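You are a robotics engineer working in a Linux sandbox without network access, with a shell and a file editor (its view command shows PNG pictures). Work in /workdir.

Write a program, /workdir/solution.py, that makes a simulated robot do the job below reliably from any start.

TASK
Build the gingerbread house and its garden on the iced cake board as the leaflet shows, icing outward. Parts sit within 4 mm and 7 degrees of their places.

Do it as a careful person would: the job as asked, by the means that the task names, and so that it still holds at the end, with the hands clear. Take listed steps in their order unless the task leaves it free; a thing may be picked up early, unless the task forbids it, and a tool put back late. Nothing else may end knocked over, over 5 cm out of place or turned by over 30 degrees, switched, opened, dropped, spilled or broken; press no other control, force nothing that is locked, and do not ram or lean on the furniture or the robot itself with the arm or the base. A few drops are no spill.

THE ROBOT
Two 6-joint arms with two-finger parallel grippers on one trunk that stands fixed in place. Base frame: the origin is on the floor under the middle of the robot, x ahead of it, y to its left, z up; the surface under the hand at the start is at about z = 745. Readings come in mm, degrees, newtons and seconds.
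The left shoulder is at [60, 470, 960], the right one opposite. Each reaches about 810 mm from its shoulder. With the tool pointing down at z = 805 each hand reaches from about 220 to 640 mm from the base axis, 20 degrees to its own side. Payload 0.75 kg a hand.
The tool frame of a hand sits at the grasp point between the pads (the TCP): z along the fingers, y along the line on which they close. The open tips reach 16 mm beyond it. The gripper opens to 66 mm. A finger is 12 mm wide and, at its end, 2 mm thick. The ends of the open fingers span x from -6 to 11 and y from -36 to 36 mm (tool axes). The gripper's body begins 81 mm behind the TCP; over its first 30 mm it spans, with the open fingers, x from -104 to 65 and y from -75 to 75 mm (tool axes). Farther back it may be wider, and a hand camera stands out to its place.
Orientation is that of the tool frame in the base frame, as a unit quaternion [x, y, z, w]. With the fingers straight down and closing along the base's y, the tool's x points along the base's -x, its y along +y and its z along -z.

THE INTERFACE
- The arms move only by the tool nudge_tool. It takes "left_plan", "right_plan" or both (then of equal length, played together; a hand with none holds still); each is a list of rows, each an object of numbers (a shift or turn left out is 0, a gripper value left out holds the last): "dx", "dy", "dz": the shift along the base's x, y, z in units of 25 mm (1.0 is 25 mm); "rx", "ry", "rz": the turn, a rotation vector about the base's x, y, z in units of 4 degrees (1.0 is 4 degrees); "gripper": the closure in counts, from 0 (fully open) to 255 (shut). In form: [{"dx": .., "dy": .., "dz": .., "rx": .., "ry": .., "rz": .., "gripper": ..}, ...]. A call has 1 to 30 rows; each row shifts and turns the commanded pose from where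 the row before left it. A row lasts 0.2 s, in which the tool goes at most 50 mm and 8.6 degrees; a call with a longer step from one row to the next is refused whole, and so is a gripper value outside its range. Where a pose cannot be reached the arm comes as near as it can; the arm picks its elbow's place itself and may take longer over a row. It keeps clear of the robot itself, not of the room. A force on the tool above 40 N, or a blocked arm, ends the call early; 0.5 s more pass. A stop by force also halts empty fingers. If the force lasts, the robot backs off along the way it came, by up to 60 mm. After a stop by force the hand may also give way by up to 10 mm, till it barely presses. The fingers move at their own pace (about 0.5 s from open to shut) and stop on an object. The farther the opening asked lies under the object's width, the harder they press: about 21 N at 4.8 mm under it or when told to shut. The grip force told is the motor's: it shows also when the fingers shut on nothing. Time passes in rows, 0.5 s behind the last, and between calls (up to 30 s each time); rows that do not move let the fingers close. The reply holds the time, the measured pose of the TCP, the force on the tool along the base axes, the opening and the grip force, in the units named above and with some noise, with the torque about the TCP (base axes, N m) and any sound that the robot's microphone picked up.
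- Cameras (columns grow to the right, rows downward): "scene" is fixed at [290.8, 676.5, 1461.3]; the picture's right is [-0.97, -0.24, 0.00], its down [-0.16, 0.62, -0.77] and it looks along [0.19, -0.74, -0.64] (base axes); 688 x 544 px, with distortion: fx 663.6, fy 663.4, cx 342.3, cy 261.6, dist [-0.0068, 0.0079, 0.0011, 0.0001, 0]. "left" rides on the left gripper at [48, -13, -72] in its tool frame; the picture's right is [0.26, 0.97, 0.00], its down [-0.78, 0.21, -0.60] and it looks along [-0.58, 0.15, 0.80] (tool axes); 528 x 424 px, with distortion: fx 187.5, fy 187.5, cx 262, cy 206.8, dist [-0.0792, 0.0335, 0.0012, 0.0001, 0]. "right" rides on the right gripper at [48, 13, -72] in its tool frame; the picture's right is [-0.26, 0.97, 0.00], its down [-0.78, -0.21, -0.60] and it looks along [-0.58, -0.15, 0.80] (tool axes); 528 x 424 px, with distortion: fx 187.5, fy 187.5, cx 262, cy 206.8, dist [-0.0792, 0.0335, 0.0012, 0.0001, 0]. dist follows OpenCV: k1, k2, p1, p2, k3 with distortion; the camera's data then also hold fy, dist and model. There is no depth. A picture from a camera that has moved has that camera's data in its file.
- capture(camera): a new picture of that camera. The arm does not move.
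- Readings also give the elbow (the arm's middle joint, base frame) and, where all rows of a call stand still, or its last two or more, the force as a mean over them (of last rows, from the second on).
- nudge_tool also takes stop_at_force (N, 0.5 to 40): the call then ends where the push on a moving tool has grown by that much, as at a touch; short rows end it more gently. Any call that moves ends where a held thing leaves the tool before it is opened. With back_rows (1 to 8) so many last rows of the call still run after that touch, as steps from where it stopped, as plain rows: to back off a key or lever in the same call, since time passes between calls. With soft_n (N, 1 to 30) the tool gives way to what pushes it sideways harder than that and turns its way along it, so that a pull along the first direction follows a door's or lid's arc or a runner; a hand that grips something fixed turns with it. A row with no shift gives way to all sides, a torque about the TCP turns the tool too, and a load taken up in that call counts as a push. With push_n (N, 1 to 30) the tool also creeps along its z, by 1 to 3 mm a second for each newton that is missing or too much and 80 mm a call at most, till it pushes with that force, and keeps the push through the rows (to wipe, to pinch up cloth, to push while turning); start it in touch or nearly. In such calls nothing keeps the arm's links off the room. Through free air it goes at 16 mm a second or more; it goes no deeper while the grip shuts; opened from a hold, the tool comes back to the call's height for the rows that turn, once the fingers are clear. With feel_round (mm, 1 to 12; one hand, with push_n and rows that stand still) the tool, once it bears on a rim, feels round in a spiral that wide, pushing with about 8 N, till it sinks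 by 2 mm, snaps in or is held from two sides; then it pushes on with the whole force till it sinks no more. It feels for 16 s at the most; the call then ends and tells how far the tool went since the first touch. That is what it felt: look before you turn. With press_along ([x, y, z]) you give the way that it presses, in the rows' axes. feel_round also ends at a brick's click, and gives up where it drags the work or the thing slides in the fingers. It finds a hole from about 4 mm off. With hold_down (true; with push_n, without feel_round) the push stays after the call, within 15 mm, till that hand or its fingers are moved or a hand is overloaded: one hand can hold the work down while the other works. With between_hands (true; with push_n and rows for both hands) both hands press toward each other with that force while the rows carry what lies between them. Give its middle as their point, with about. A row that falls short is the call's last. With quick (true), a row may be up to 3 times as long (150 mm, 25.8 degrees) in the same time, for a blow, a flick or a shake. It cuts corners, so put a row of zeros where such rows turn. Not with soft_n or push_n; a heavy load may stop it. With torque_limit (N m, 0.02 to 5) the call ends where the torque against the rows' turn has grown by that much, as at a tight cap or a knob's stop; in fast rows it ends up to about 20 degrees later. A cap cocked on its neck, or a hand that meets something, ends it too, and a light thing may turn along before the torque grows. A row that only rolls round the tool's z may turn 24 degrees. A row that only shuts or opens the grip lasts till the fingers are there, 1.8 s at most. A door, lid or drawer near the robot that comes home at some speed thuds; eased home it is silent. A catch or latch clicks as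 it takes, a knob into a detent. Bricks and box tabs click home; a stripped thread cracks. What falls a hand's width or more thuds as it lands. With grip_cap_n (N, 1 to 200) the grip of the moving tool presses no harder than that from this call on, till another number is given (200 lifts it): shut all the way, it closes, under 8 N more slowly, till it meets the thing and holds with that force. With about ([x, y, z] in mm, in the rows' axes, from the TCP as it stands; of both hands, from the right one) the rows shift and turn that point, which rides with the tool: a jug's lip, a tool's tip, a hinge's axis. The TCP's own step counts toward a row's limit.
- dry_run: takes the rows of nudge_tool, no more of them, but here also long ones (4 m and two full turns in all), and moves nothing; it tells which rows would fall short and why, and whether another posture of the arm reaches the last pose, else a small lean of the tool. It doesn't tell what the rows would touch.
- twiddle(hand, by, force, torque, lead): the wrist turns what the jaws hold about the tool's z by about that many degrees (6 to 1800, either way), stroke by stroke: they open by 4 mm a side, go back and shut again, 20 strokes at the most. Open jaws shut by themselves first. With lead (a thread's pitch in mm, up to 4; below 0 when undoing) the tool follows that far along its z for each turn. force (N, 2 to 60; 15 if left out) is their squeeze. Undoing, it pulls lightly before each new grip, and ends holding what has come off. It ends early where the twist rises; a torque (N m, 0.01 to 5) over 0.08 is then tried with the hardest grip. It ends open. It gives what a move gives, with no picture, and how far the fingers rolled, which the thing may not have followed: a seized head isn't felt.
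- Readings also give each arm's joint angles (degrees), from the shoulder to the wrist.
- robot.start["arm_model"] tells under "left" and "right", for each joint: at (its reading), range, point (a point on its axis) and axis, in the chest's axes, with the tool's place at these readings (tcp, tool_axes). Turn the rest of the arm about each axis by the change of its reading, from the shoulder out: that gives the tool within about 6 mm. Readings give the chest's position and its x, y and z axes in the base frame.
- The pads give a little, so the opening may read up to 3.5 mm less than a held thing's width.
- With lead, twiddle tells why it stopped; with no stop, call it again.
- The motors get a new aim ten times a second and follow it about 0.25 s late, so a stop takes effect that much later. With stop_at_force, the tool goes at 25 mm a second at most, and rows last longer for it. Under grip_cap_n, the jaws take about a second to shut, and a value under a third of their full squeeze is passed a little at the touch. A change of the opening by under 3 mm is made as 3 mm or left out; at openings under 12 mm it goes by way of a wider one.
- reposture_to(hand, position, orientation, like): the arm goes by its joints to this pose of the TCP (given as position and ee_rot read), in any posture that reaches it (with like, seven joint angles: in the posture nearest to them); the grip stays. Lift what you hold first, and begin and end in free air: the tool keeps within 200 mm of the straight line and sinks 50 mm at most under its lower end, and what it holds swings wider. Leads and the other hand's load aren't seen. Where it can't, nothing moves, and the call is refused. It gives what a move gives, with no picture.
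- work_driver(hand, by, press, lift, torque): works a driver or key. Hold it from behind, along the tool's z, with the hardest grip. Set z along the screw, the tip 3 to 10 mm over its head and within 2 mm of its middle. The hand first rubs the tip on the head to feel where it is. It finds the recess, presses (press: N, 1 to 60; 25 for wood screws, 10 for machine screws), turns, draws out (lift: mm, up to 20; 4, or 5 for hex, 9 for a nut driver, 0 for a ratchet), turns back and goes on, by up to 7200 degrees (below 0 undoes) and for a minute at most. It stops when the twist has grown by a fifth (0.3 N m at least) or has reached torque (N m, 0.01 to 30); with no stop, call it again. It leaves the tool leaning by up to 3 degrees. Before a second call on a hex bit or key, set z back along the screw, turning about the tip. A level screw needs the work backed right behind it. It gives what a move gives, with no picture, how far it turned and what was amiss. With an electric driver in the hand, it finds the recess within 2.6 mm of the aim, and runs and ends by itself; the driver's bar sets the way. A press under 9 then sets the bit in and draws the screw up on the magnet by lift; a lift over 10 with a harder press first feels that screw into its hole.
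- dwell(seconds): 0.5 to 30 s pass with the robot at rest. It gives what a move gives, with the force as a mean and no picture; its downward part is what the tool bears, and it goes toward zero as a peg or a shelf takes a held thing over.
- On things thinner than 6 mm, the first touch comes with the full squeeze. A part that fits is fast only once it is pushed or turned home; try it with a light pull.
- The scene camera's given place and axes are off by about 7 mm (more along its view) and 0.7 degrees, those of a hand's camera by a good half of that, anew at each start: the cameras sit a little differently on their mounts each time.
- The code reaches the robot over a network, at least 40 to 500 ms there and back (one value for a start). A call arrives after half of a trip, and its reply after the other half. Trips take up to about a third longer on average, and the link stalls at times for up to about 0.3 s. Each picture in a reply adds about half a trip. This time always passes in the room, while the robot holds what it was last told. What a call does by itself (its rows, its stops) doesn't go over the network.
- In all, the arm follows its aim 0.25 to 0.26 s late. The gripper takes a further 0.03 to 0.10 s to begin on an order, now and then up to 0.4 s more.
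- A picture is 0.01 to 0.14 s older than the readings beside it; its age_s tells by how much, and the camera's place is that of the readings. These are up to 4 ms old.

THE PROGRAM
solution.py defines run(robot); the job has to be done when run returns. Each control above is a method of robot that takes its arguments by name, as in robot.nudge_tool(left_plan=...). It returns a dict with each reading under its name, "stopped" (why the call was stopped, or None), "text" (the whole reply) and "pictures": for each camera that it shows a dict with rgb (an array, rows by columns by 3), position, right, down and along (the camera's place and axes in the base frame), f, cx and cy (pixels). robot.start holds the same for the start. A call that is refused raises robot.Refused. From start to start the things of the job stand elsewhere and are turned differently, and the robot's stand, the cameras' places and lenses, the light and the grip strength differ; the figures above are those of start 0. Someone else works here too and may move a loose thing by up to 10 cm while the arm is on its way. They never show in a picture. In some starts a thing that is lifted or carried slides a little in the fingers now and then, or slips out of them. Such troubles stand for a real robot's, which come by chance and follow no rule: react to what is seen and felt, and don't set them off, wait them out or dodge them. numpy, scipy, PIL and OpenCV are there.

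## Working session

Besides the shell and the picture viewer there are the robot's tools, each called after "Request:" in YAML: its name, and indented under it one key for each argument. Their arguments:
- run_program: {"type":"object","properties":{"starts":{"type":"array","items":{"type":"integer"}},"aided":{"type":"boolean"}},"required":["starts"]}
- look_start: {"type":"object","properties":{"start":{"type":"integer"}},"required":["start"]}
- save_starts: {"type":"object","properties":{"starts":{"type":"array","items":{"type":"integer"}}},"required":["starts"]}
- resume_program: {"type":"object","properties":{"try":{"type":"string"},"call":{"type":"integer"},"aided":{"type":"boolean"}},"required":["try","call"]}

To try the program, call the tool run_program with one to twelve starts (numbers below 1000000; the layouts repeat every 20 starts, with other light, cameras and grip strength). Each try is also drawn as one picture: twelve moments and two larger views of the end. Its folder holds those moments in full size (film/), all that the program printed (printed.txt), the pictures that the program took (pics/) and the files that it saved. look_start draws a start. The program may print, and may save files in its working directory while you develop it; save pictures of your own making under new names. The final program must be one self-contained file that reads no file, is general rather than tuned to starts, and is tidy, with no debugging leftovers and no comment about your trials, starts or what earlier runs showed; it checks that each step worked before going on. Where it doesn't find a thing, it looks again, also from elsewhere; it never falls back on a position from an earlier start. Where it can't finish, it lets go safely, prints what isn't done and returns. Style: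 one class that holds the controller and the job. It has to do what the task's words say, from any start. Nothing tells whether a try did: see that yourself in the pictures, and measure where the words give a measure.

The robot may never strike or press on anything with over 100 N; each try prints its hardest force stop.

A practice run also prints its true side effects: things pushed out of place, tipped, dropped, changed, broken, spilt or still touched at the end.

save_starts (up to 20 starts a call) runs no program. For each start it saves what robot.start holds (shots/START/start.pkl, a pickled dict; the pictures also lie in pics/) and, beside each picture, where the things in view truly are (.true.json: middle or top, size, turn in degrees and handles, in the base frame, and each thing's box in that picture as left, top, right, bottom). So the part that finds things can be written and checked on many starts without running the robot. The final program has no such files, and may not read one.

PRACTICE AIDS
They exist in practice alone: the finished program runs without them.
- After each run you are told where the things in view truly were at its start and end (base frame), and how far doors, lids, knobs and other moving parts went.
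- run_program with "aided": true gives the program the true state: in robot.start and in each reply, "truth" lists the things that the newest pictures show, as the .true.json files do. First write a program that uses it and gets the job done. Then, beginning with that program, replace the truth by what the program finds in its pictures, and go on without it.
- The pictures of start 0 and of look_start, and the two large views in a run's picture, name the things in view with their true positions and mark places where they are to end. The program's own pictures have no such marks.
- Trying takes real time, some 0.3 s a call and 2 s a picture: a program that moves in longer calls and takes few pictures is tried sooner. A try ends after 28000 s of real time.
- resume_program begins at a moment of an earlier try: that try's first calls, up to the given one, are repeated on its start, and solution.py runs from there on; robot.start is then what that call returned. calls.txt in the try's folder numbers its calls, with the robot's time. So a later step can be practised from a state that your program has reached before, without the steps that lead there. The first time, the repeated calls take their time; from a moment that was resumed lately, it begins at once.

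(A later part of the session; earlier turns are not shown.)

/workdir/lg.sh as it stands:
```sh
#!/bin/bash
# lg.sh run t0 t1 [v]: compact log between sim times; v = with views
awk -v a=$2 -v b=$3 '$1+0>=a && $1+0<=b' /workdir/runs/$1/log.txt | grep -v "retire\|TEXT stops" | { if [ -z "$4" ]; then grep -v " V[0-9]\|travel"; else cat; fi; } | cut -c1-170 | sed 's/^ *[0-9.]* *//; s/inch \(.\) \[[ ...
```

Request:
run_program:
  starts: [60,61,68,70,71,74,76,79,57,62,66,73]
  aided: true

```text
start 60: the program ran to its end; ended at 1721 s after 1250 calls; force stops 0; side effects: none; picture: runs/020_start60/film.png
truly, at the start (base frame, mm): iced cake board middle [506.0, -51.0, 756.0], turned -4.0 degrees; gingerbread wall middle [429.0, 231.0, 782.0], turned -78.0 degrees; door gable middle [531.0, 252.0, 817.0], turned -78.0 degrees; gingerbread roof panel middle [632.0, 274.0, 803.0], turned -78.0 degrees; gingerbread wall middle [480.0, 242.0, 782.0], turned -78.0 degrees; window gable middle [582.0, 263.0, 817.0], turned -78.0 degrees; gingerbread roof panel middle [683.0, 285.0, 803.0], turned -78.0 degrees; green tree cookie middle [485.0, -318.0, 788.0], turned -80.0 degrees; white tree cookie middle [584.0, -300.0, 796.0], turned -80.0 degrees; green tree cookie middle [534.0, -309.0, 788.0], turned -80.0 degrees; white tree cookie middle [633.0, -292.0, 796.0], turned -80.0 degrees; peppermint stick middle [564.0, -395.0, 768.0], turned -90.0 degrees; lollipop middle [364.0, -512.0, 753.0], turned -170.0 degrees; lollipop middle [420.0, -574.0, 753.0], turned 172.0 degrees; red gumdrop middle [350.0, -268.0, 756.0], turned 36.0 degrees; yellow gumdrop middle [314.0, -418.0, 756.0], turned 123.0 degrees
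truly, at the end (base frame, mm): iced cake board middle [406.0, -109.0, 756.0], turned -4.0 degrees; gingerbread wall middle [362.0, -74.0, 788.0], turned -94.0 degrees; door gable middle [405.0, -120.0, 823.0], turned -4.0 degrees; gingerbread roof panel middle [369.0, -75.0, 853.0], turned -94.0 degrees; gingerbread wall middle [454.0, -80.0, 788.0], turned 86.0 degrees; window gable middle [411.0, -33.0, 823.0], turned 176.0 degrees; gingerbread roof panel middle [447.0, -79.0, 852.0], turned 86.0 degrees; green tree cookie middle [520.0, -137.0, 794.0], turned -4.0 degrees; white tree cookie middle [520.0, -137.0, 802.0], turned -93.0 degrees; green tree cookie middle [290.0, -121.0, 794.0], turned -4.0 degrees; white tree cookie middle [290.0, -120.0, 802.0], turned -94.0 degrees; peppermint stick middle [408.0, -78.0, 893.0], turned -4.0 degrees; lollipop middle [444.0, -158.0, 780.0], turned 155.0 degrees; lollipop middle [363.0, -152.0, 780.0], turned 162.0 degrees; yellow gumdrop middle [401.0, -193.0, 770.0], turned 89.0 degrees; card divider middle [354.0, -720.0, 767.0], turned -90.0 degrees
The house and its garden are b | placed 16 setbacks 1 calls 1250 cpu 287

start 61: the program ran to its end; ended at 2366 s after 1511 calls; force stops 0; side effects: none; picture: runs/020_start61/film.png
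truly, at the start (base frame, mm): iced cake board middle [452.0, 55.0, 756.0], turned -180.0 degrees; gingerbread wall middle [387.0, 367.0, 782.0], turned -90.0 degrees; door gable middle [491.0, 367.0, 817.0], turned -90.0 degrees; gingerbread roof panel middle [595.0, 368.0, 803.0], turned -90.0 degrees; gingerbread wall middle [439.0, 367.0, 782.0], turned -90.0 degrees; window gable middle [543.0, 368.0, 817.0], turned -90.0 degrees; gingerbread roof panel middle [647.0, 368.0, 803.0], turned -90.0 degrees; green tree cookie middle [393.0, -194.0, 788.0], turned -92.0 degrees; white tree cookie middle [493.0, -197.0, 796.0], turned -92.0 degrees; green tree cookie middle [443.0, -195.0, 788.0], turned -92.0 degrees; white tree cookie middle [543.0, -199.0, 796.0], turned -92.0 degrees; peppermint stick middle [508.0, -296.0, 768.0], turned -88.0 degrees; lollipop middle [295.0, -132.0, 753.0], turned 52.0 degrees; lollipop middle [636.0, -200.0, 753.0], turned 77.0 degrees; red gumdrop middle [619.0, -388.0, 756.0], turned 57.0 degrees; yellow gumdrop middle [302.0, -336.0, 756.0], turned 103.0 degrees
truly, at the end (base frame, mm): iced cake board middle [403.0, 114.0, 756.0], turned 180.0 degrees; gingerbread wall middle [449.0, 82.0, 788.0], turned 89.0 degrees; door gable middle [403.0, 126.0, 823.0], turned 180.0 degrees; gingerbread roof panel middle [364.0, 81.0, 853.0], turned -91.0 degrees; gingerbread wall middle [357.0, 82.0, 788.0], turned -91.0 degrees; window gable middle [402.0, 38.0, 823.0], turned 0.0 degrees; gingerbread roof panel middle [441.0, 82.0, 853.0], turned 89.0 degrees; green tree cookie middle [517.0, 134.0, 794.0], turned 179.0 degrees; white tree cookie middle [517.0, 133.0, 802.0], turned -89.0 degrees; green tree cookie middle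 [288.0, 135.0, 794.0], turned 0.0 degrees; white tree cookie middle [288.0, 136.0, 802.0], turned -90.0 degrees; peppermint stick middle [403.0, 82.0, 893.0], turned 179.0 degrees; lollipop middle [361.0, 161.0, 780.0], turned -31.0 degrees; lollipop middle [444.0, 160.0, 780.0], turned 13.0 degrees; red gumdrop middle [474.0, 198.0, 770.0], turned -155.0 degrees; yellow gumdrop middle [403.0, 198.0, 770.0], turned -126.0 degrees
The house and its garden are b | placed 16 setbacks 1 calls 1511 cpu 369

start 68: the program ran to its end; ended at 2242 s after 1563 calls; force stops 0; side effects: none; picture: runs/020_start68/film.png
truly, at the start (base frame, mm): iced cake board middle [534.0, 25.0, 756.0], turned 91.0 degrees; gingerbread wall middle [403.0, 324.0, 782.0], turned -96.0 degrees; door gable middle [507.0, 314.0, 817.0], turned -96.0 degrees; gingerbread roof panel middle [610.0, 303.0, 803.0], turned -96.0 degrees; gingerbread wall middle [455.0, 319.0, 782.0], turned -96.0 degrees; window gable middle [558.0, 308.0, 817.0], turned -96.0 degrees; gingerbread roof panel middle [662.0, 298.0, 803.0], turned -96.0 degrees; green tree cookie middle [433.0, -200.0, 788.0], turned -93.0 degrees; white tree cookie middle [533.0, -205.0, 796.0], turned -93.0 degrees; green tree cookie middle [483.0, -203.0, 788.0], turned -93.0 degrees; white tree cookie middle [583.0, -207.0, 796.0], turned -93.0 degrees; peppermint stick middle [498.0, -298.0, 768.0], turned -89.0 degrees; lollipop middle [374.0, 0.0, 753.0], turned -37.0 degrees; lollipop middle [656.0, -179.0, 753.0], turned 5.0 degrees; red gumdrop middle [431.0, -431.0, 756.0], turned -17.0 degrees; yellow gumdrop middle [531.0, -428.0, 756.0], turned 124.0 degrees
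truly, at the end (base frame, mm): iced cake board middle [380.0, 56.0, 756.0], turned 93.0 degrees; gingerbread wall middle [345.0, 100.0, 788.0], turned -177.0 degrees; door gable middle [391.0, 57.0, 823.0], turned 93.0 degrees; gingerbread roof panel middle [348.0, 15.0, 853.0], turned 4.0 degrees; gingerbread wall middle [349.0, 8.0, 788.0], turned 3.0 degrees; window gable middle [303.0, 51.0, 823.0], turned -87.0 degrees; gingerbread roof panel middle [344.0, 92.0, 853.0], turned -176.0 degrees; green tree cookie middle [394.0, 171.0, 794.0], turned -87.0 degrees; white tree cookie middle [394.0, 170.0, 802.0], turned -177.0 degrees; green tree cookie middle [405.0, -58.0, 794.0], turned 93.0 degrees; white tree cookie middle [405.0, -57.0, 802.0], turned -177.0 degrees; peppermint stick middle [346.0, 54.0, 893.0], turned -86.0 degrees; lollipop middle [425.0, 97.0, 780.0], turned -23.0 degrees; lollipop middle [429.0, 18.0, 780.0], turned 46.0 degrees; red gumdrop middle [467.0, -10.0, 770.0], turned -28.0 degrees; yellow gumdrop middle [464.0, 59.0, 770.0], turned -164.0 degrees
The house and its garden are b | placed 16 setbacks 3 calls 1563 cpu 432

start 70: the program ran to its end; ended at 2653 s after 1567 calls; force stops 0; side effects: none; picture: runs/020_start70/film.png
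truly, at the start (base frame, mm): iced cake board middle [482.0, 63.0, 756.0], turned -178.0 degrees; gingerbread wall middle [383.0, 333.0, 782.0], turned -97.0 degrees; door gable middle [486.0, 321.0, 817.0], turned -97.0 degrees; gingerbread roof panel middle [589.0, 308.0, 803.0], turned -97.0 degrees; gingerbread wall middle [434.0, 327.0, 782.0], turned -97.0 degrees; window gable middle [537.0, 315.0, 817.0], turned -97.0 degrees; gingerbread roof panel middle [641.0, 302.0, 803.0], turned -97.0 degrees; green tree cookie middle [311.0, -246.0, 788.0], turned -74.0 degrees; white tree cookie middle [408.0, -218.0, 796.0], turned -74.0 degrees; green tree cookie middle [360.0, -232.0, 788.0], turned -74.0 degrees; white tree cookie middle [456.0, -205.0, 796.0], turned -74.0 degrees; peppermint stick middle [546.0, -334.0, 768.0], turned -87.0 degrees; lollipop middle [516.0, -97.0, 753.0], turned 77.0 degrees; lollipop middle [632.0, -457.0, 753.0], turned -53.0 degrees; red gumdrop middle [341.0, -469.0, 756.0], turned 12.0 degrees; yellow gumdrop middle [599.0, -90.0, 756.0], turned -68.0 degrees
truly, at the end (base frame, mm): iced cake board middle [403.0, 92.0, 756.0], turned -178.0 degrees; gingerbread wall middle [451.0, 62.0, 788.0], turned 92.0 degrees; door gable middle [403.0, 104.0, 823.0], turned -178.0 degrees; gingerbread roof panel middle [366.0, 59.0, 853.0], turned -88.0 degrees; gingerbread wall middle [359.0, 58.0, 788.0], turned -88.0 degrees; window gable middle [406.0, 16.0, 823.0], turned 2.0 degrees; gingerbread roof panel middle [443.0, 62.0, 852.0], turned 92.0 degrees; green tree cookie middle [518.0, 116.0, 794.0], turned -178.0 degrees; white tree cookie middle [519.0, 115.0, 802.0], turned -87.0 degrees; green tree cookie middle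 [288.0, 109.0, 794.0], turned 3.0 degrees; white tree cookie middle [288.0, 109.0, 802.0], turned -87.0 degrees; peppermint stick middle [405.0, 62.0, 893.0], turned 2.0 degrees; lollipop middle [362.0, 136.0, 780.0], turned -14.0 degrees; red gumdrop middle [471.0, 179.0, 770.0], turned 132.0 degrees; green gumdrop middle [331.0, 173.0, 770.0], turned 41.0 degrees; card divider middle [304.0, -670.0, 767.0], turned -90.0 degrees
The house and its garden are b | placed 16 setbacks 2 calls 1567 cpu 430

start 71: the program ran to its end; ended at 2125 s after 1224 calls; force stops 0; side effects: gh red is still touched; picture: runs/020_start71/film.png
truly, at the start (base frame, mm): iced cake board middle [503.0, 12.0, 756.0], turned -87.0 degrees; gingerbread wall middle [365.0, 257.0, 782.0], turned -64.0 degrees; door gable middle [459.0, 302.0, 817.0], turned -64.0 degrees; gingerbread roof panel middle [552.0, 348.0, 803.0], turned -64.0 degrees; gingerbread wall middle [412.0, 279.0, 782.0], turned -64.0 degrees; window gable middle [505.0, 325.0, 817.0], turned -64.0 degrees; gingerbread roof panel middle [599.0, 371.0, 803.0], turned -64.0 degrees; green tree cookie middle [492.0, -221.0, 788.0], turned -100.0 degrees; white tree cookie middle [590.0, -239.0, 796.0], turned -100.0 degrees; green tree cookie middle [541.0, -230.0, 788.0], turned -100.0 degrees; white tree cookie middle [640.0, -247.0, 796.0], turned -100.0 degrees; peppermint stick middle [543.0, -349.0, 768.0], turned -96.0 degrees; lollipop middle [684.0, -467.0, 753.0], turned 32.0 degrees; lollipop middle [664.0, -54.0, 753.0], turned -28.0 degrees; red gumdrop middle [315.0, -189.0, 756.0], turned 1.0 degrees; yellow gumdrop middle [350.0, -99.0, 756.0], turned 173.0 degrees
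truly, at the end (base frame, mm): iced cake board middle [503.0, 11.0, 756.0], turned -87.0 degrees; gingerbread wall middle [533.0, 59.0, 788.0], turned -177.0 degrees; door gable middle [492.0, 11.0, 823.0], turned -87.0 degrees; gingerbread roof panel middle [535.0, 51.0, 852.0], turned -177.0 degrees; gingerbread wall middle [539.0, -33.0, 788.0], turned 3.0 degrees; window gable middle [580.0, 15.0, 823.0], turned 93.0 degrees; gingerbread roof panel middle [539.0, -26.0, 853.0], turned 3.0 degrees; green tree cookie middle [478.0, 125.0, 794.0], turned -87.0 degrees; white tree cookie middle [479.0, 125.0, 802.0], turned 5.0 degrees; green tree cookie middle [491.0, -104.0, 794.0], turned -87.0 degrees; white tree cookie middle [491.0, -103.0, 802.0], turned -176.0 degrees; peppermint stick middle [537.0, 13.0, 893.0], turned -87.0 degrees; lollipop middle [455.0, 50.0, 780.0], turned 92.0 degrees; lollipop middle [460.0, -32.0, 780.0], turned 88.0 degrees; red gumdrop middle [301.0, 604.0, 1064.0], turned 134.0 degrees; yellow gumdrop middle [350.0, -99.0, 756.0], turned 173.0 degrees
Not in place: red gumdrop, yel | placed 13 setbacks 16 calls 1220 cpu 369

start 74: the program ran to its end; ended at 1945 s after 1338 calls; force stops 0; side effects: none; picture: runs/020_start74/film.png
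truly, at the start (base frame, mm): iced cake board middle [582.0, -45.0, 756.0], turned 89.0 degrees; gingerbread wall middle [362.0, 271.0, 782.0], turned -70.0 degrees; door gable middle [460.0, 307.0, 817.0], turned -70.0 degrees; gingerbread roof panel middle [558.0, 342.0, 803.0], turned -70.0 degrees; gingerbread wall middle [411.0, 289.0, 782.0], turned -70.0 degrees; window gable middle [509.0, 324.0, 817.0], turned -70.0 degrees; gingerbread roof panel middle [606.0, 360.0, 803.0], turned -70.0 degrees; green tree cookie middle [437.0, -259.0, 788.0], turned -93.0 degrees; white tree cookie middle [537.0, -264.0, 796.0], turned -93.0 degrees; green tree cookie middle [487.0, -261.0, 788.0], turned -93.0 degrees; white tree cookie middle [587.0, -266.0, 796.0], turned -93.0 degrees; peppermint stick middle [580.0, -349.0, 768.0], turned -91.0 degrees; lollipop middle [338.0, -202.0, 753.0], turned -159.0 degrees; lollipop middle [340.0, -468.0, 753.0], turned -4.0 degrees; red gumdrop middle [678.0, -254.0, 756.0], turned 13.0 degrees; yellow gumdrop middle [435.0, -110.0, 756.0], turned 98.0 degrees
truly, at the end (base frame, mm): iced cake board middle [386.0, -55.0, 756.0], turned 88.0 degrees; gingerbread wall middle [356.0, -7.0, 788.0], turned 178.0 degrees; door gable middle [398.0, -55.0, 823.0], turned 87.0 degrees; gingerbread roof panel middle [352.0, -92.0, 853.0], turned -3.0 degrees; gingerbread wall middle [352.0, -99.0, 788.0], turned -2.0 degrees; window gable middle [310.0, -51.0, 823.0], turned -92.0 degrees; gingerbread roof panel middle [356.0, -15.0, 852.0], turned 177.0 degrees; green tree cookie middle [412.0, 58.0, 794.0], turned 87.0 degrees; white tree cookie middle [413.0, 59.0, 802.0], turned -3.0 degrees; green tree cookie middle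 [401.0, -170.0, 794.0], turned -92.0 degrees; white tree cookie middle [401.0, -170.0, 802.0], turned -2.0 degrees; peppermint stick middle [355.0, -53.0, 893.0], turned -93.0 degrees; lollipop middle [436.0, -17.0, 780.0], turned -142.0 degrees; lollipop middle [433.0, -97.0, 780.0], turned 110.0 degrees; red gumdrop middle [467.0, -128.0, 770.0], turned -105.0 degrees; yellow gumdrop middle [470.0, -58.0, 770.0], turned 80.0 degrees
The house and its garden are b | placed 16 setbacks 1 calls 1338 cpu 382

start 76: the program ran to its end; ended at 2388 s after 1577 calls; force stops 0; side effects: none; picture: runs/020_start76/film.png
truly, at the start (base frame, mm): iced cake board middle [480.0, 22.0, 756.0], turned 164.0 degrees; gingerbread wall middle [368.0, 271.0, 782.0], turned -69.0 degrees; door gable middle [465.0, 309.0, 817.0], turned -69.0 degrees; gingerbread roof panel middle [562.0, 347.0, 803.0], turned -69.0 degrees; gingerbread wall middle [416.0, 290.0, 782.0], turned -69.0 degrees; window gable middle [513.0, 328.0, 817.0], turned -69.0 degrees; gingerbread roof panel middle [610.0, 366.0, 803.0], turned -69.0 degrees; green tree cookie middle [442.0, -182.0, 788.0], turned -95.0 degrees; white tree cookie middle [541.0, -191.0, 796.0], turned -95.0 degrees; green tree cookie middle [492.0, -186.0, 788.0], turned -95.0 degrees; white tree cookie middle [591.0, -195.0, 796.0], turned -95.0 degrees; peppermint stick middle [571.0, -279.0, 768.0], turned -89.0 degrees; lollipop middle [349.0, -194.0, 753.0], turned -133.0 degrees; lollipop middle [331.0, -284.0, 753.0], turned -168.0 degrees; red gumdrop middle [654.0, -222.0, 756.0], turned 30.0 degrees; yellow gumdrop middle [328.0, -358.0, 756.0], turned -63.0 degrees
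truly, at the end (base frame, mm): iced cake board middle [380.0, 82.0, 756.0], turned 177.0 degrees; gingerbread wall middle [424.0, 47.0, 788.0], turned 86.0 degrees; door gable middle [381.0, 92.0, 823.0], turned 177.0 degrees; gingerbread roof panel middle [417.0, 46.0, 853.0], turned 87.0 degrees; gingerbread wall middle [332.0, 51.0, 788.0], turned -93.0 degrees; window gable middle [376.0, 5.0, 823.0], turned -3.0 degrees; gingerbread roof panel middle [340.0, 52.0, 853.0], turned -93.0 degrees; green tree cookie middle [496.0, 95.0, 794.0], turned 178.0 degrees; white tree cookie middle [497.0, 93.0, 802.0], turned -91.0 degrees; green tree cookie middle [266.0, 108.0, 794.0], turned -3.0 degrees; white tree cookie middle [267.0, 108.0, 802.0], turned -93.0 degrees; peppermint stick middle [378.0, 49.0, 893.0], turned -3.0 degrees; lollipop middle [342.0, 131.0, 780.0], turned -54.0 degrees; lollipop middle [422.0, 127.0, 780.0], turned -52.0 degrees; red gumdrop middle [455.0, 162.0, 770.0], turned 99.0 degrees; yellow gumdrop middle [384.0, 165.0, 770.0], turned 79.0 degrees
The house and its garden are b | placed 16 setbacks 2 calls 1577 cpu 431

start 79: the program ran to its end; ended at 2561 s after 1794 calls; force stops 0; side effects: none; picture: runs/020_start79/film.png
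truly, at the start (base frame, mm): iced cake board middle [447.0, 30.0, 756.0], turned 108.0 degrees; gingerbread wall middle [328.0, 304.0, 782.0], turned -82.0 degrees; door gable middle [431.0, 318.0, 817.0], turned -82.0 degrees; gingerbread roof panel middle [534.0, 332.0, 803.0], turned -82.0 degrees; gingerbread wall middle [379.0, 311.0, 782.0], turned -82.0 degrees; window gable middle [483.0, 325.0, 817.0], turned -82.0 degrees; gingerbread roof panel middle [586.0, 339.0, 803.0], turned -82.0 degrees; green tree cookie middle [373.0, -204.0, 788.0], turned -99.0 degrees; white tree cookie middle [471.0, -219.0, 796.0], turned -99.0 degrees; green tree cookie middle [422.0, -212.0, 788.0], turned -99.0 degrees; white tree cookie middle [521.0, -227.0, 796.0], turned -99.0 degrees; peppermint stick middle [514.0, -345.0, 768.0], turned -90.0 degrees; lollipop middle [696.0, -416.0, 753.0], turned 120.0 degrees; lollipop middle [555.0, -489.0, 753.0], turned 103.0 degrees; red gumdrop middle [374.0, -488.0, 756.0], turned 98.0 degrees; yellow gumdrop middle [608.0, -272.0, 756.0], turned -135.0 degrees
truly, at the end (base frame, mm): iced cake board middle [366.0, 29.0, 756.0], turned 109.0 degrees; gingerbread wall middle [320.0, 61.0, 788.0], turned -160.0 degrees; door gable middle [377.0, 32.0, 823.0], turned 109.0 degrees; gingerbread roof panel middle [348.0, -19.0, 853.0], turned 19.0 degrees; gingerbread wall middle [351.0, -25.0, 788.0], turned 19.0 degrees; window gable middle [294.0, 3.0, 823.0], turned -71.0 degrees; gingerbread roof panel middle [323.0, 54.0, 853.0], turned -161.0 degrees; green tree cookie middle [346.0, 144.0, 794.0], turned 109.0 degrees; white tree cookie middle [347.0, 143.0, 802.0], turned -159.0 degrees; green tree cookie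 middle [424.0, -73.0, 794.0], turned -70.0 degrees; white tree cookie middle [424.0, -73.0, 802.0], turned -160.0 degrees; peppermint stick middle [336.0, 18.0, 893.0], turned -71.0 degrees; lollipop middle [398.0, 81.0, 780.0], turned -21.0 degrees; lollipop middle [425.0, 7.0, 780.0], turned -10.0 degrees; red gumdrop middle [469.0, -9.0, 770.0], turned -53.0 degrees; yellow gumdrop middle [445.0, 56.0, 770.0], turned -161.0 degrees
The house and its garden are b | placed 16 setbacks 4 calls 1794 cpu 460

start 57: the program ran to its end; ended at 1994 s after 1333 calls; force stops 0; side effects: none; picture: runs/020_start57/film.png
truly, at the start (base frame, mm): iced cake board middle [484.0, 46.0, 756.0], turned -122.0 degrees; gingerbread wall middle [456.0, 386.0, 782.0], turned -103.0 degrees; door gable middle [558.0, 364.0, 817.0], turned -103.0 degrees; gingerbread roof panel middle [659.0, 341.0, 803.0], turned -103.0 degrees; gingerbread wall middle [507.0, 375.0, 782.0], turned -103.0 degrees; window gable middle [609.0, 352.0, 817.0], turned -103.0 degrees; gingerbread roof panel middle [710.0, 329.0, 803.0], turned -103.0 degrees; green tree cookie middle [460.0, -210.0, 788.0], turned -86.0 degrees; white tree cookie middle [560.0, -203.0, 796.0], turned -86.0 degrees; green tree cookie middle [510.0, -207.0, 788.0], turned -86.0 degrees; white tree cookie middle [610.0, -200.0, 796.0], turned -86.0 degrees; peppermint stick middle [553.0, -303.0, 768.0], turned -86.0 degrees; lollipop middle [696.0, -324.0, 753.0], turned -80.0 degrees; lollipop middle [325.0, -194.0, 753.0], turned -99.0 degrees; red gumdrop middle [365.0, -419.0, 756.0], turned 10.0 degrees; yellow gumdrop middle [414.0, -183.0, 756.0], turned -21.0 degrees
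truly, at the end (base frame, mm): iced cake board middle [484.0, 46.0, 756.0], turned -122.0 degrees; gingerbread wall middle [488.0, -10.0, 788.0], turned -32.0 degrees; door gable middle [475.0, 53.0, 823.0], turned -122.0 degrees; gingerbread roof panel middle [532.0, 63.0, 853.0], turned 148.0 degrees; gingerbread wall middle [536.0, 68.0, 788.0], turned 148.0 degrees; window gable middle [549.0, 6.0, 823.0], turned 58.0 degrees; gingerbread roof panel middle [492.0, -3.0, 852.0], turned -32.0 degrees; green tree cookie middle [529.0, 153.0, 794.0], turned -122.0 degrees; white tree cookie middle [529.0, 152.0, 802.0], turned -31.0 degrees; green tree cookie middle [407.0, -41.0, 794.0], turned 58.0 degrees; white tree cookie middle [407.0, -40.0, 802.0], turned -32.0 degrees; peppermint stick middle [513.0, 29.0, 893.0], turned 58.0 degrees; lollipop middle [422.0, 38.0, 780.0], turned 83.0 degrees; lollipop middle [464.0, 104.0, 780.0], turned 82.0 degrees; red gumdrop middle [451.0, 149.0, 770.0], turned -45.0 degrees; yellow gumdrop middle [413.0, 90.0, 770.0], turned -146.0 degrees
The house and its garden are b | placed 16 setbacks 4 calls 1331 cpu 353

start 62: the program ran to its end; ended at 1842 s after 1284 calls; force stops 0; side effects: none; picture: runs/020_start62/film.png
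truly, at the start (base frame, mm): iced cake board middle [513.0, -58.0, 756.0], turned -99.0 degrees; gingerbread wall middle [430.0, 278.0, 782.0], turned -97.0 degrees; door gable middle [533.0, 265.0, 817.0], turned -97.0 degrees; gingerbread roof panel middle [637.0, 252.0, 803.0], turned -97.0 degrees; gingerbread wall middle [482.0, 271.0, 782.0], turned -97.0 degrees; window gable middle [585.0, 258.0, 817.0], turned -97.0 degrees; gingerbread roof panel middle [688.0, 246.0, 803.0], turned -97.0 degrees; green tree cookie middle [361.0, -292.0, 788.0], turned -89.0 degrees; white tree cookie middle [461.0, -290.0, 796.0], turned -89.0 degrees; green tree cookie middle [411.0, -291.0, 788.0], turned -89.0 degrees; white tree cookie middle [511.0, -289.0, 796.0], turned -89.0 degrees; peppermint stick middle [540.0, -382.0, 768.0], turned -79.0 degrees; lollipop middle [317.0, -386.0, 753.0], turned 14.0 degrees; lollipop middle [642.0, -272.0, 753.0], turned -6.0 degrees; red gumdrop middle [313.0, -229.0, 756.0], turned -178.0 degrees; yellow gumdrop middle [582.0, -533.0, 756.0], turned 73.0 degrees
truly, at the end (base frame, mm): iced cake board middle [514.0, -57.0, 756.0], turned -99.0 degrees; gingerbread wall middle [552.0, -17.0, 788.0], turned 171.0 degrees; door gable middle [501.0, -55.0, 823.0], turned -99.0 degrees; gingerbread roof panel middle [551.0, -24.0, 853.0], turned 171.0 degrees; gingerbread wall middle [537.0, -108.0, 788.0], turned -9.0 degrees; window gable middle [588.0, -68.0, 823.0], turned 81.0 degrees; gingerbread roof panel middle [539.0, -100.0, 852.0], turned -9.0 degrees; green tree cookie middle [513.0, 59.0, 794.0], turned 80.0 degrees; white tree cookie middle [513.0, 58.0, 802.0], turned 172.0 degrees; green tree cookie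 middle [476.0, -167.0, 794.0], turned 81.0 degrees; white tree cookie middle [477.0, -167.0, 802.0], turned 171.0 degrees; peppermint stick middle [545.0, -62.0, 893.0], turned -99.0 degrees; lollipop middle [460.0, -89.0, 780.0], turned 118.0 degrees; lollipop middle [474.0, -11.0, 780.0], turned 99.0 degrees; red gumdrop middle [442.0, 26.0, 770.0], turned -23.0 degrees; yellow gumdrop middle [431.0, -43.0, 770.0], turned -16.0 degrees
Not in place: stick. | placed 15 setbacks 13 calls 1284 cpu 442

start 66: the program ran to its end; ended at 2069 s after 1181 calls; force stops 0; side effects: gh lolly0 is still touched; picture: runs/020_start66/film.png
truly, at the start (base frame, mm): iced cake board middle [434.0, -19.0, 756.0], turned 8.0 degrees; gingerbread wall middle [302.0, 208.0, 782.0], turned -71.0 degrees; door gable middle [400.0, 242.0, 817.0], turned -71.0 degrees; gingerbread roof panel middle [499.0, 276.0, 803.0], turned -71.0 degrees; gingerbread wall middle [351.0, 225.0, 782.0], turned -71.0 degrees; window gable middle [450.0, 259.0, 817.0], turned -71.0 degrees; gingerbread roof panel middle [548.0, 292.0, 803.0], turned -71.0 degrees; green tree cookie middle [420.0, -263.0, 788.0], turned -94.0 degrees; white tree cookie middle [520.0, -270.0, 796.0], turned -94.0 degrees; green tree cookie middle [470.0, -266.0, 788.0], turned -94.0 degrees; white tree cookie middle [570.0, -273.0, 796.0], turned -94.0 degrees; peppermint stick middle [512.0, -351.0, 768.0], turned -86.0 degrees; lollipop middle [715.0, -187.0, 753.0], turned -1.0 degrees; lollipop middle [324.0, -257.0, 753.0], turned -23.0 degrees; red gumdrop middle [316.0, -478.0, 756.0], turned -154.0 degrees; yellow gumdrop middle [327.0, -189.0, 756.0], turned 21.0 degrees
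truly, at the end (base frame, mm): iced cake board middle [380.0, -83.0, 756.0], turned 8.0 degrees; gingerbread wall middle [329.0, -57.0, 788.0], turned -82.0 degrees; door gable middle [380.0, -95.0, 823.0], turned 8.0 degrees; gingerbread roof panel middle [336.0, -56.0, 853.0], turned -82.0 degrees; gingerbread wall middle [420.0, -45.0, 788.0], turned 98.0 degrees; window gable middle [368.0, -7.0, 823.0], turned -172.0 degrees; gingerbread roof panel middle [412.0, -45.0, 853.0], turned 98.0 degrees; green tree cookie middle [497.0, -87.0, 794.0], turned -172.0 degrees; white tree cookie middle [497.0, -86.0, 802.0], turned -81.0 degrees; green tree cookie middle [268.0, -119.0, 794.0], turned -172.0 degrees; white tree cookie middle [268.0, -118.0, 802.0], turned -82.0 degrees; peppermint stick middle [375.0, -54.0, 893.0], turned 8.0 degrees; lollipop middle [300.0, -635.0, 1062.0], turned -174.0 degrees; lollipop middle [427.0, -127.0, 780.0], turned -127.0 degrees; red gumdrop middle [316.0, -478.0, 756.0], turned -154.0 degrees; yellow gumdrop middle [368.0, -250.0, 756.0], turned -135.0 degrees
Not in place: lollipop, red gu | placed 12 setbacks 17 calls 1181 cpu 338

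start 73: the program ran to its end; ended at 2433 s after 1609 calls; force stops 0; side effects: none; picture: runs/020_start73/film.png
truly, at the start (base frame, mm): iced cake board middle [429.0, -84.0, 756.0], turned 169.0 degrees; gingerbread wall middle [337.0, 194.0, 782.0], turned -83.0 degrees; door gable middle [440.0, 207.0, 817.0], turned -83.0 degrees; gingerbread roof panel middle [544.0, 219.0, 803.0], turned -83.0 degrees; gingerbread wall middle [389.0, 201.0, 782.0], turned -83.0 degrees; window gable middle [492.0, 213.0, 817.0], turned -83.0 degrees; gingerbread roof panel middle [595.0, 226.0, 803.0], turned -83.0 degrees; green tree cookie middle [449.0, -334.0, 788.0], turned -70.0 degrees; white tree cookie middle [544.0, -300.0, 796.0], turned -70.0 degrees; green tree cookie middle [497.0, -317.0, 788.0], turned -70.0 degrees; white tree cookie middle [591.0, -283.0, 796.0], turned -70.0 degrees; peppermint stick middle [508.0, -430.0, 768.0], turned -83.0 degrees; lollipop middle [360.0, -255.0, 753.0], turned 94.0 degrees; lollipop middle [610.0, -567.0, 753.0], turned 12.0 degrees; red gumdrop middle [620.0, -463.0, 756.0], turned 151.0 degrees; yellow gumdrop middle [289.0, -515.0, 756.0], turned -127.0 degrees
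truly, at the end (base frame, mm): iced cake board middle [372.0, -88.0, 756.0], turned 168.0 degrees; gingerbread wall middle [320.0, -110.0, 788.0], turned -102.0 degrees; door gable middle [374.0, -77.0, 823.0], turned 168.0 degrees; gingerbread roof panel middle [403.0, -128.0, 853.0], turned 78.0 degrees; gingerbread wall middle [410.0, -129.0, 788.0], turned 78.0 degrees; window gable middle [356.0, -163.0, 823.0], turned -12.0 degrees; gingerbread roof panel middle [327.0, -112.0, 853.0], turned -102.0 degrees; green tree cookie middle [489.0, -92.0, 794.0], turned 168.0 degrees; white tree cookie middle [489.0, -92.0, 802.0], turned 78.0 degrees; green tree cookie middle [264.0, -44.0, 794.0], turned -12.0 degrees; white tree cookie middle [263.0, -45.0, 802.0], turned -102.0 degrees; peppermint stick middle [365.0, -119.0, 893.0], turned -12.0 degrees; lollipop middle [341.0, -33.0, 780.0], turned -126.0 degrees; lollipop middle [422.0, -51.0, 780.0], turned -23.0 degrees; red gumdrop middle [458.0, -21.0, 770.0], turned 15.0 degrees; yellow gumdrop middle [390.0, -6.0, 770.0], turned -34.0 degrees
The house and its garden are b | placed 16 setbacks 4 calls 1609 cpu 419
```

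```bash
cd /workdir; python ev.py 020 2>&1 | sed -E 's/ [a-z]{3}:[01]\.[0-9]//g' | cut -c1-200; for s in 60 61 68 70 71 74 76 79 57 62 66 73; do echo "== $s"; grep -E "SETBACK|PRINT The .* may|STOPPED|TEXT" runs/020_start$s/log.txt | sed -E 's/^ *([0-9]+)\.[0-9] +SETBACK/\1 /' | cut -c1-100 | head -18; done
```

```text
start57 wht:2.4[1. 2. 0.] grd:-
start60 loi:2.1 loi:2.2[1. 2. 0.]
start61 wht:2.0 loi:2.3[-1.  2.  0.] loi:2.3[2. 1. 0.]
start62 grd:-
start66 ror:2.0 stt:2.8[-1. -3.  0.] loi:12.7[-1.  3. 12.] loi:2.2 red:- yed:- grd:-
start68 ror:2.2[-1.  2. -0.] ror:2.2 stt:2.1 grd:-
start70 stt:2.2 wht:2.1 loi:3.0[ 1. -3.  0.] loi:2.7[-1.  3.  0.]
start71 ror:2.3[ 0.  2. -1.] ror:2.0 stt:2.1 grt:2.2 wht:2.0 wht:2.7[-2.  2.  0.] loi:2.6[-1.  2.  0.] loi:2.9[1. 3. 0.] red:3.9[1. 1. 4.] yed:- grd:-
start73 grd:-
start74 grt:2.4[-1. -2.  0.] wht:3.0[-0. -3.  0.] grd:-
start76 doa:2.5[-0.  2.  0.] ror:2.0 wht:3.2[-1.  3.  0.]
start79 grd:-
== 60
72 0 the board is not where it was
== 61
992 0 no free way for the left arm
== 68
657 0 the green gumdrop is not where it was
1211 1 no grasp brings the roof to its place
1697 2 the white tree is not where it was
== 70
426 0 the red gumdrop is not where it was
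1718 1 no place for the left camera
== 71
2068 0 the red gumdrop has slid in the fingers
2079 1 no grasp brings the red gumdrop to its place
2079 2 no grasp brings the red gumdrop to its place
2079 3 no grasp brings the red gumdrop to its place
2079 4 no grasp brings the red gumdrop to its place
2079 5 no grasp brings the red gumdrop to its place
2079 6 no grasp brings the red gumdrop to its place
2079 7 no grasp brings the red gumdrop to its place
2079 8 no grasp brings the red gumdrop to its place
2079 9 no grasp brings the red gumdrop to its place
2079 10 no grasp brings the red gumdrop to its place
2079 11 no grasp brings the red gumdrop to its place
2079 12 no grasp brings the red gumdrop to its place
2079 13 no grasp brings the red gumdrop to its place
2079 14 no grasp brings the red gumdrop to its place
2079 15 no grasp brings the red gumdrop to its place
== 74
 261.3    STOPPED stopped in row 9 (right hand): the held thing left the tool; the commanded pose is
 261.3    TEXT stopped in row 9 (right hand): the held thing left the tool; the commanded pose is no
261 0 the right arm was stopped: stopped in row 9 (right hand): the held thing left the tool; the co
== 76
407 0 the yellow gumdrop is not where it was
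832 1 the wall has slid in the fingers
== 79
1353 0 the green tree has slid in the fingers
1395 1 the green tree has slid in the fingers
1507 2 the green tree has slid in the fingers
2237 3 the lollipop does not go in
== 57
665 0 the roof has slid in the fingers
691 1 the roof has slid in the fingers
1310 2 no place for the left camera
1486 3 no free way for the left arm
== 62
1794 0 no grasp brings the stick to its place
1794 1 no grasp brings the stick to its place
1794 2 no grasp brings the stick to its place
1794 3 no grasp brings the stick to its place
1794 4 no grasp brings the stick to its place
1794 5 no grasp brings the stick to its place
1794 6 no grasp brings the stick to its place
1794 7 no grasp brings the stick to its place
1794 8 no grasp brings the stick to its place
1794 9 no grasp brings the stick to its place
1794 10 no grasp brings the stick to its place
1794 11 no grasp brings the stick to its place
1794 12 no grasp brings the stick to its place
== 66
1952 0 the lollipop has slid in the fingers
2028 1 the lollipop has slid in the fingers
2039 2 no grasp brings the lollipop to its place
2039 3 no grasp brings the lollipop to its place
2039 4 no grasp brings the lollipop to its place
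2039 5 no grasp brings the lollipop to its place
2039 6 no grasp brings the lollipop to its place
2039 7 no grasp brings the lollipop to its place
2039 8 no grasp brings the lollipop to its place
2039 9 no grasp brings the lollipop to its place
2039 10 no grasp brings the lollipop to its place
2039 11 no grasp brings the lollipop to its place
2039 12 no grasp brings the lollipop to its place
2039 13 no grasp brings the lollipop to its place
2039 14 no grasp brings the lollipop to its place
2039 15 no grasp brings the lollipop to its place
2039 16 no grasp brings the lollipop to its place
== 73
268 0 the fingers missed the red gumdrop
1575 1 the lollipop does not go in
1709 2 the lollipop does not go in
2064 3 the red gumdrop is not where it was
```

```bash
cd /workdir && ./lg.sh 020_start71 2000 2078 v | cut -c1-330 | tail -22; echo; echo; ./lg.sh 020_start66 1925 2038 | cut -c1-330; echo; ./lg.sh 020_start62 1760 1793.9 v | cut -c1-900; sed -n 57,99p src/f_plan.py; grep -n "def resting_poses" -A28 src/f_plan.py
```

```text
h7.3 (-0.8 -1.1); gl 1.1 n1 [0.1 -0.2 0.3] 0.3deg; h3.3 (-0.3 -1.8); h2.6 (0.4 -1.0); V298 l board 210/235 0.3; wall 17/20 0.6; door gabl 30/37 0.5; roof 6/17! 0.3; green tre 9/25! 0.3; white tre 22/56! 0.3; lollipop 40/78 1.4; V299 r board 230/253 0.2; lollipop 23/40 1.1; V300 s board 129/139 0.1; roof 5/14! 0.1; 
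FOLLOW 5/7 moved 0.9 0.7deg
S h 3.9 top 3.9 (-0.3 -0.1) ang 1.1 doubt 1.0 ERR [-1.7 0.2 0.1]
h8.2 (0.0 -2.2); gl 0.7 n1 [-0.2 -1.3 -0.1] 0.2deg; gl 1.3 n1 [0.2 -0.2 0.3] 0.2deg; h4.1 (0.2 -2.9); h2.9 (0.2 -2.4); 
#1177 watch right
#1177 travel right 
V301 l board 214/237 0.3; wall 14/17 0.5; door gabl 30/36 1.0; roof 6/16! 0.3; green tre 9/21! 0.3; white tre 20/54! 0.3; lollipop 47/76 0.8; V302 r board 142/188 0.7; wall 20/20 1.0; roof 10/27! 0.7; green tre 8/16 0.6; white tre 13/16 1.5; lollipop 35/56 1.0; V303 s board 133/149 0.1; door gabl 14/14 0.3; roof 5/14! 0.2; 
FOLLOW 14/15 moved 0.7 1.0deg
S h 4.4 top 4.4 (-0.4 -0.2) ang 1.4 doubt 0.8 ERR [-0.9 -0. 0.6]
h8.4 (-1.0 -2.6); gl 4.2 n2 [-0.4 0.5 -0.7] 0.1deg; h5.2 (1.7 1.1); h4.5 (2.0 1.7); V304 l board 192/203 0.1; wall 11/11 0.6; door gabl 25/32 0.5; roof 10/34! 0.1; green tre 12/30! 0.1; white tre 31/67! 0.1; lollipop 37/65 0.9; V305 r board 147/194 0.5; wall 20/21 0.5; roof 7/17! 0.5; green tre 7/11 0.4; lollipop 29/48 0.7; V306
FOLLOW 14/15 moved 0.4 0.6deg
S h 4.6 top 4.6 (0.9 2.7) ang 0.8 doubt 0.8 ERR [0.3 0.1 -0.2]
h9.5 (0.6 1.5); gl 2.0 n1 [0.4 -0.6 1.3] 0.5deg; gl 1.5 n1 [-1. 1.3 -2.8] 0.5deg; gl 3.3 n1 [0.5 0.4 -0. ] 0.2deg; h4.9 (1.8 -0.2); h4.1 (1.4 0.1); V307 l board 192/214 0.2; door gabl 29/36 0.7; roof 10/29! 0.2; green tre 10/27! 0.2; white tre 26/63! 0.2; lollipop 31/71! 0.2; V308 r board 137/190 0.2; wall 20/21 0.4; roof 7/17! 
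FOLLOW 12/15 moved 0.1 0.8deg
S h 3.9 top 3.9 (0.7 1.3) ang 1.0 doubt 0.7 ERR [0.1 -0.5 0.1]
h7.8 (-0.5 -1.1); gl 1.3 n1 [-0.2 0.1 0.2] 0.3deg; h4.1 (1.5 -0.8); h4.1 (1.4 -0.5); V310 l board 193/210 0.2; door gabl 28/33 0.5; roof 11/28! 0.3; green tre 14/25 0.5; white tre 27/62! 0.3; lollipop 36/72 0.8; V311 r board 145/194 0.2; wall 20/21 0.2; roof 7/16! 0.2; green tre 5/12! 0.2; lollipop 32/52 0.7; V312 s board 133/14
FOLLOW 16/17 moved 0.1 0.7deg
S h 4.1 top 4.1 (0.8 0.8) ang 1.2 doubt 0.6 ERR [0.2 0. 0.3]
SETBACK0 the red gumdrop has slid in the fingers
PRINT Setback: the red gumdrop has slid in the fingers.


h15.5 (2.5 3.3); gr 3.3 n2 [-0.1 0.7 0.1] 0.4deg; gr 0.7 n1 [-0. -1. -1.2] 1.0deg; gr 1.5 n1 [0.6 0.8 0.9] 0.3deg; gr 1.3 n1 [-1.7 -0.1 -1.2] 0.9deg; gr 2.1 n1 [-0.9 -0.2 -1.1] 0.4deg; gr 1.4 n1 [-0.4 -0.1 0. ] 0.6deg; h10.1 (0.2 0.2); h8.8 (0.8 2.1); h8.5 (1.4 2.6); 
#1134 watch left
FOLLOW 21/74 ->7 58/74 moved 0.5 14.8deg
S h 11.6 top 11.6 (-1.6 -9.5) ang 13.9 doubt 0.7 ERR [1. -0.4 0.4]
SETBACK0 the lollipop has slid in the fingers
PRINT Setback: the lollipop has slid in the fingers.
gr 24.3 n4 [0.1 -0.7 -0.5] 0.3deg; 
#1143 plan lollipop [-40. -48. 41.]
PLAN held r@[0. -2. -0.] tilt 70 depth 16 cost 0.6 
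#1143 put lollipop right
FOLLOW 22/35 ->1 30/35 moved 1.5 0.8deg
#1147 watch left
FOLLOW 69/93 moved 1.5 0.1deg
S h 35.9 top 35.9 (-2.2 0.9) ang 1.0 doubt 0.6 ERR [1.2 -0.3 -0.4]
gr 22.0 n3 [0.1 1. 1. ] 0.8deg; h11.0 (0.1 -0.1); h9.7 (0.7 1.5); 
FOLLOW 33/50 ->9 34/45 !! moved 0.5 0.1deg
S h 11.5 top 11.5 (0.7 2.9) ang 0.6 doubt 0.8 ERR [1.6 0.3 0.3]
#1160 watch left
FOLLOW 28/43 moved 0.4 14.2deg
S h 13.4 top 13.4 (5.5 14.9) ang 14.7 doubt 1.5 ERR [3.6 5.2 0.2]
#1165 watch left
FOLLOW 26/40 moved 0.2 0.2deg
S h 14.0 top 14.0 (5.5 15.1) ang 14.8 doubt 1.7 ERR [3.5 4.4 0.8]
#1170 watch left
FOLLOW 25/69 ->8 26/38 moved 1.0 27.8deg
S h 25.7 top 25.7 (10.1 35.0) ang 42.3 doubt 1.1 ERR [5.1 11.7 5.4]
SETBACK1 the lollipop has slid in the fingers
PRINT Setback: the lollipop has slid in the fingers.
gr 21.2 n3 [-0.5 -0.3 -0.9] 0.6deg; 

V338 r board 77/91 0.7; leaflet 43/48 1.1; tree rack 133/136 0.7; candy boa 158/161 1.1; V339 s board 136/144 0.1; leaflet 171/171 0.2; panel rac 201/223 0.0; roof 15/18 0.1; tree rack 78/87 0.0; white tre 12/14 0.1; candy boa 56/63 0.1; 
#1271 overlook 
#1271 travel right 
V340 r leaflet 51/55 1.4; tree rack 114/115 0.3; candy boa 98/104 0.7; V341 s board 137/144 0.0; leaflet 182/182 0.2; panel rac 204/223 0.0; roof 16/18 0.1; tree rack 62/74 0.1; white tre 12/14 0.0; candy boa 25/32 0.2; 
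#1275 overlook 
#1275 travel left 
V342 l board 54/54 0.7; panel rac 130/167 0.6; V343 s board 195/202 0.1; leaflet 182/182 0.1; panel rac 82/99 0.1; door gabl 19/22 0.1; roof 24/27 0.2; roof 15/24 0.0; tree rack 65/73 0.0; green tre 7/10 0.0; w; 
#1278 overlook 
#1278 travel left 

def as_options(grasps, hand):
    return [Record(hand=hand, G=G, width=width, depth=depth, cost=cost) for G, width, depth, cost in zip(grasps.G, grasps.width, grasps.depth, grasps.cost)]


def signs(rng, count):
    return rng.choice((-1.0, 1.0), (count, 1))


def face_grasps(kind, rng, count):
    def within(x, z):
        return distance(kind.form, grasps.G[:, :3, :3] @ (x, 0, z) + grasps.G[:, :3, 3]) < -1

    along = unit(rng.normal(size=(12 * count, 3)) * [1, 0, 1])
    grasps = grasp_set(kind, rng.uniform(*kind.form.box, along.shape) * [1, 0, 1], signs(rng, len(along)) * Y, along, kind.width, 0, 0)
    grasps = chosen(grasps, within(4, 15) & ~within(4, -40))
    grasps = chosen(grasps, np.flatnonzero(within(-0.5, 14) & within(9, 14) & within(4, 7))[:count])
    x, _, z = np.einsum("gpi,gij->jgp", kind.form.balls[:, :3] - grasps.G[:, None, :3, 3], grasps.G[:, :3, :3])
    grasps.depth = np.minimum(17 - np.where(np.abs(x - 4) < 10 - 0.2 * z, z, 5).min(1), 55)
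    grasps.cost += 0.12 * sum(~within(x, z) for z in (-5, 0, 5) for x in (0.2 * z - 4, 12 - 0.2 * z)) + grasps.depth / 100
    return grasps


def sample_grasps(kind, rng, count=2500):
    """Random grasps of a kind of part."""
    if kind.form.slabs:
        return face_grasps(kind, rng, count)
    across = unit(rng.normal(size=(count, 3)) * [1, 1, 0.55 if kind.form is LOLLIPOP else 0])
    side = unit(np.cross(across, Z))
    if kind.form is STICK:
        lean = rng.uniform(-1, 1, (count, 1))
        along = side * np.cos(lean) + Z * np.sin(lean)
        return grasp_set(kind, rng.uniform(-45, 45, (count, 1)) * Z - along * 1.5, across, along, kind.width, 6 / np.cos(lean[:, 0]) + 8, 0)
    lean = rng.uniform(-1, 1, (count, 1)) * (2.5 if kind.form is LOLLIPOP else 1.6)
    along = side * np.sin(lean) + np.cross(side, across) * -np.cos(lean)
    grasps = grasp_set(kind, kind.centre + along * 0.5, across, along, kind.width, 16, np.square(across[:, 2]) * 2)
    if kind.form is LOLLIPOP:
        grasps.cost += np.clip(grasps.G[:, 2, :3] @ unit(CAMERA - PINCH) * 8 - 5.6, 0, 1.6)
    stem = PINCH - grasps.G[:, None, 2, :3] * np.arange(12, 54, 5)[:, None]
    stem[..., 1] = np.abs(stem[..., 1]) - kind.width / 2
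    return chosen(grasps, (distance(FINGERS[1], stem.reshape(-1, 3)).reshape(count, -1).min(1) > 4.5) & (np.abs(across[:, 2]) < 0.78))


205:def resting_poses(kind, board, front, things, rng, keep_off=(), count=900):
206-    """Poses in which a sweet may lie clear of all things, on the board or on the table behind its front."""
207-    found, standing = [], crowd([s for s in things.solids if s.form is not BOARD], -np.inf)
208-    for x, y, yaw in rng.uniform((front + 20, -420, -np.pi), (600, 330, np.pi), (count, 3)):
209-        T = flat(x, y, yaw) @ lying_poses(kind.form)[0]
210-        if slack([solid(kind.form, T, margin=25)], crowd(keep_off, -np.inf)) < 0:
211-            continue
212-        if np.all(np.abs(apply(inv(board) @ T, kind.form.balls[:, :3])[:, :2]) < BOARD.box[1, :2] - 12):
213-            T = shifted(T, Z * (BOARD_TOP - TABLE))
214-            if slack([solid(kind.form, T, margin=15)], standing) > 0 and distance(BEADS, apply(inv(board) @ T, kind.form.balls[:, :3])).min() > 8:
215-                found.append(T)
216-        elif slack([solid(kind.form, T, margin=20)], crowd(things.solids, -np.inf)) > 0:
217-            found.append(T)
218-    return found
219-
220-
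221-def handle_grasps(form, rng, count=600):
222-    """The handle by which a thing is slid, and grasps of it: the board's long pairs of beads, or the lip at a rack's end."""
223-    lean, side, along = rng.uniform(-1, 1, (count, 1)), signs(rng, count), rng.uniform(-20, 20, (count, 1))
224-    if form is BOARD:
225-        handle, across, lengthwise = kind(BEADS, "pink", 21, (0, 0, 0), ()), X, Y
226-        touch = side * X * 46 + (32 + along) * Y + (4.5 * np.cos(lean) + 4.7 * np.abs(np.sin(lean))) * Z
227-    else:
228-        handle, across, lengthwise, lean = kind(form, "wood", 11, (0, 0, 0), ()), Y, X, lean * 0.6
229-        touch = side * Y * (form.box[1, 1] - 6.9) + along * X + (form.box[1, 2] + 0.5) * Z
230-    return handle, grasp_set(handle, touch, signs(rng, count) * across, np.sin(lean) * lengthwise - np.cos(lean) * Z, handle.width, 14, 0)
231-
232-
233-def lane(form, start, goal):
```

```bash
cd /workdir && ./lg.sh 020_start71 1880 2005 | cut -c1-260; python vw.py 020_start71 @red s50 c4 295 296 299 301 302 305 311 312
```

```text
FOLLOW 7/7 moved 0.4 0.6deg
gl 33.5 n5 [-0.3 0. -0.4] 0.2deg; il [1. -1.2 2.8]; 
gap l 31.0 -> 30.4 grip 0.0
gl 32.0 n4 [-0.4 0.2 0.1] 0.1deg; 
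#1103 plan red gumdrop [-70. -84. 0.]
(plan took 3.7s cpu)
PLAN l@[0. 0. 12.] tilt 0 depth 16 l@[0. 0. 12.] tilt 0 depth 16 cost 0.6 
#1103 pick red gumdrop left
gl 6.0 n2 [0.8 -0.1 0.8] 0.4deg; gl 30.8 n4 [-0.1 0.5 -0.5] 0.4deg; 
gap l 0 -> 22.1 grip 5.2
gl 34.0 n4 [0.6 -0.3 1.3] 0.6deg; 
FOLLOW 11/11 moved 1.3 0.8deg
#1120 put red gumdrop left
FOLLOW 8/10 moved 0.3 0.3deg
#1124 watch right
FOLLOW 17/18 moved 0.3 0.6deg
S h 30.2 top 30.2 (-1.2 3.9) ang 0.3 doubt 0.5 ERR [-0.9 0.4 0.4]
gl 21.6 n3 [0.5 0.2 0.1] 0.4deg; h4.5 (0.3 0.2); h2.9 (0.8 -0.5); h0.6 (0.6 -0.0); h0.6 (0.7 -0.0); 
FOLLOW 2/5 ->2 7/11 moved 2.5 0.5deg
S h 3.4 top 3.4 (0.6 -0.2) ang 0.7 doubt 1.2 ERR [-0.8 0.2 0.6]
h8.2 (0.9 -1.8); gl 3.4 n1 [0. -0.3 1.4] 0.3deg; h4.9 (-0.2 1.3); h3.0 (0.7 1.5); h2.9 (0.6 1.2); 
FOLLOW 7/10 ->1 10/12 moved 2.0 1.0deg
S h 5.1 top 5.1 (-0.6 2.8) ang 1.0 doubt 0.6 ERR [-1.2 0.1 1.3]
h11.1 (-0.6 1.1); gl 2.1 n1 [-0.5 -0.1 -0.1] 0.2deg; h4.3 (-0.8 -0.8); h3.2 (0.2 -0.1); 
FOLLOW 5/7 moved 0.5 0.4deg
S h 3.5 top 3.5 (-0.3 0.8) ang 0.7 doubt 0.9 ERR [-0.9 0.1 0.7]
h7.8 (-0.9 -1.5); h3.8 (-0.1 -0.7); h3.1 (0.2 -0.5); 
FOLLOW 5/7 ->5 6/7 moved 0.5 0.5deg
S h 3.4 top 3.4 (-0.3 0.7) ang 1.3 doubt 0.9 ERR [-0.8 -0.1 0.6]
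h7.3 (-0.8 -1.1); gl 1.1 n1 [0.1 -0.2 0.3] 0.3deg; h3.3 (-0.3 -1.8); h2.6 (0.4 -1.0); 
FOLLOW 5/7 moved 0.9 0.7deg
S h 3.9 top 3.9 (-0.3 -0.1) ang 1.1 doubt 1.0 ERR [-1.7 0.2 0.1]
```

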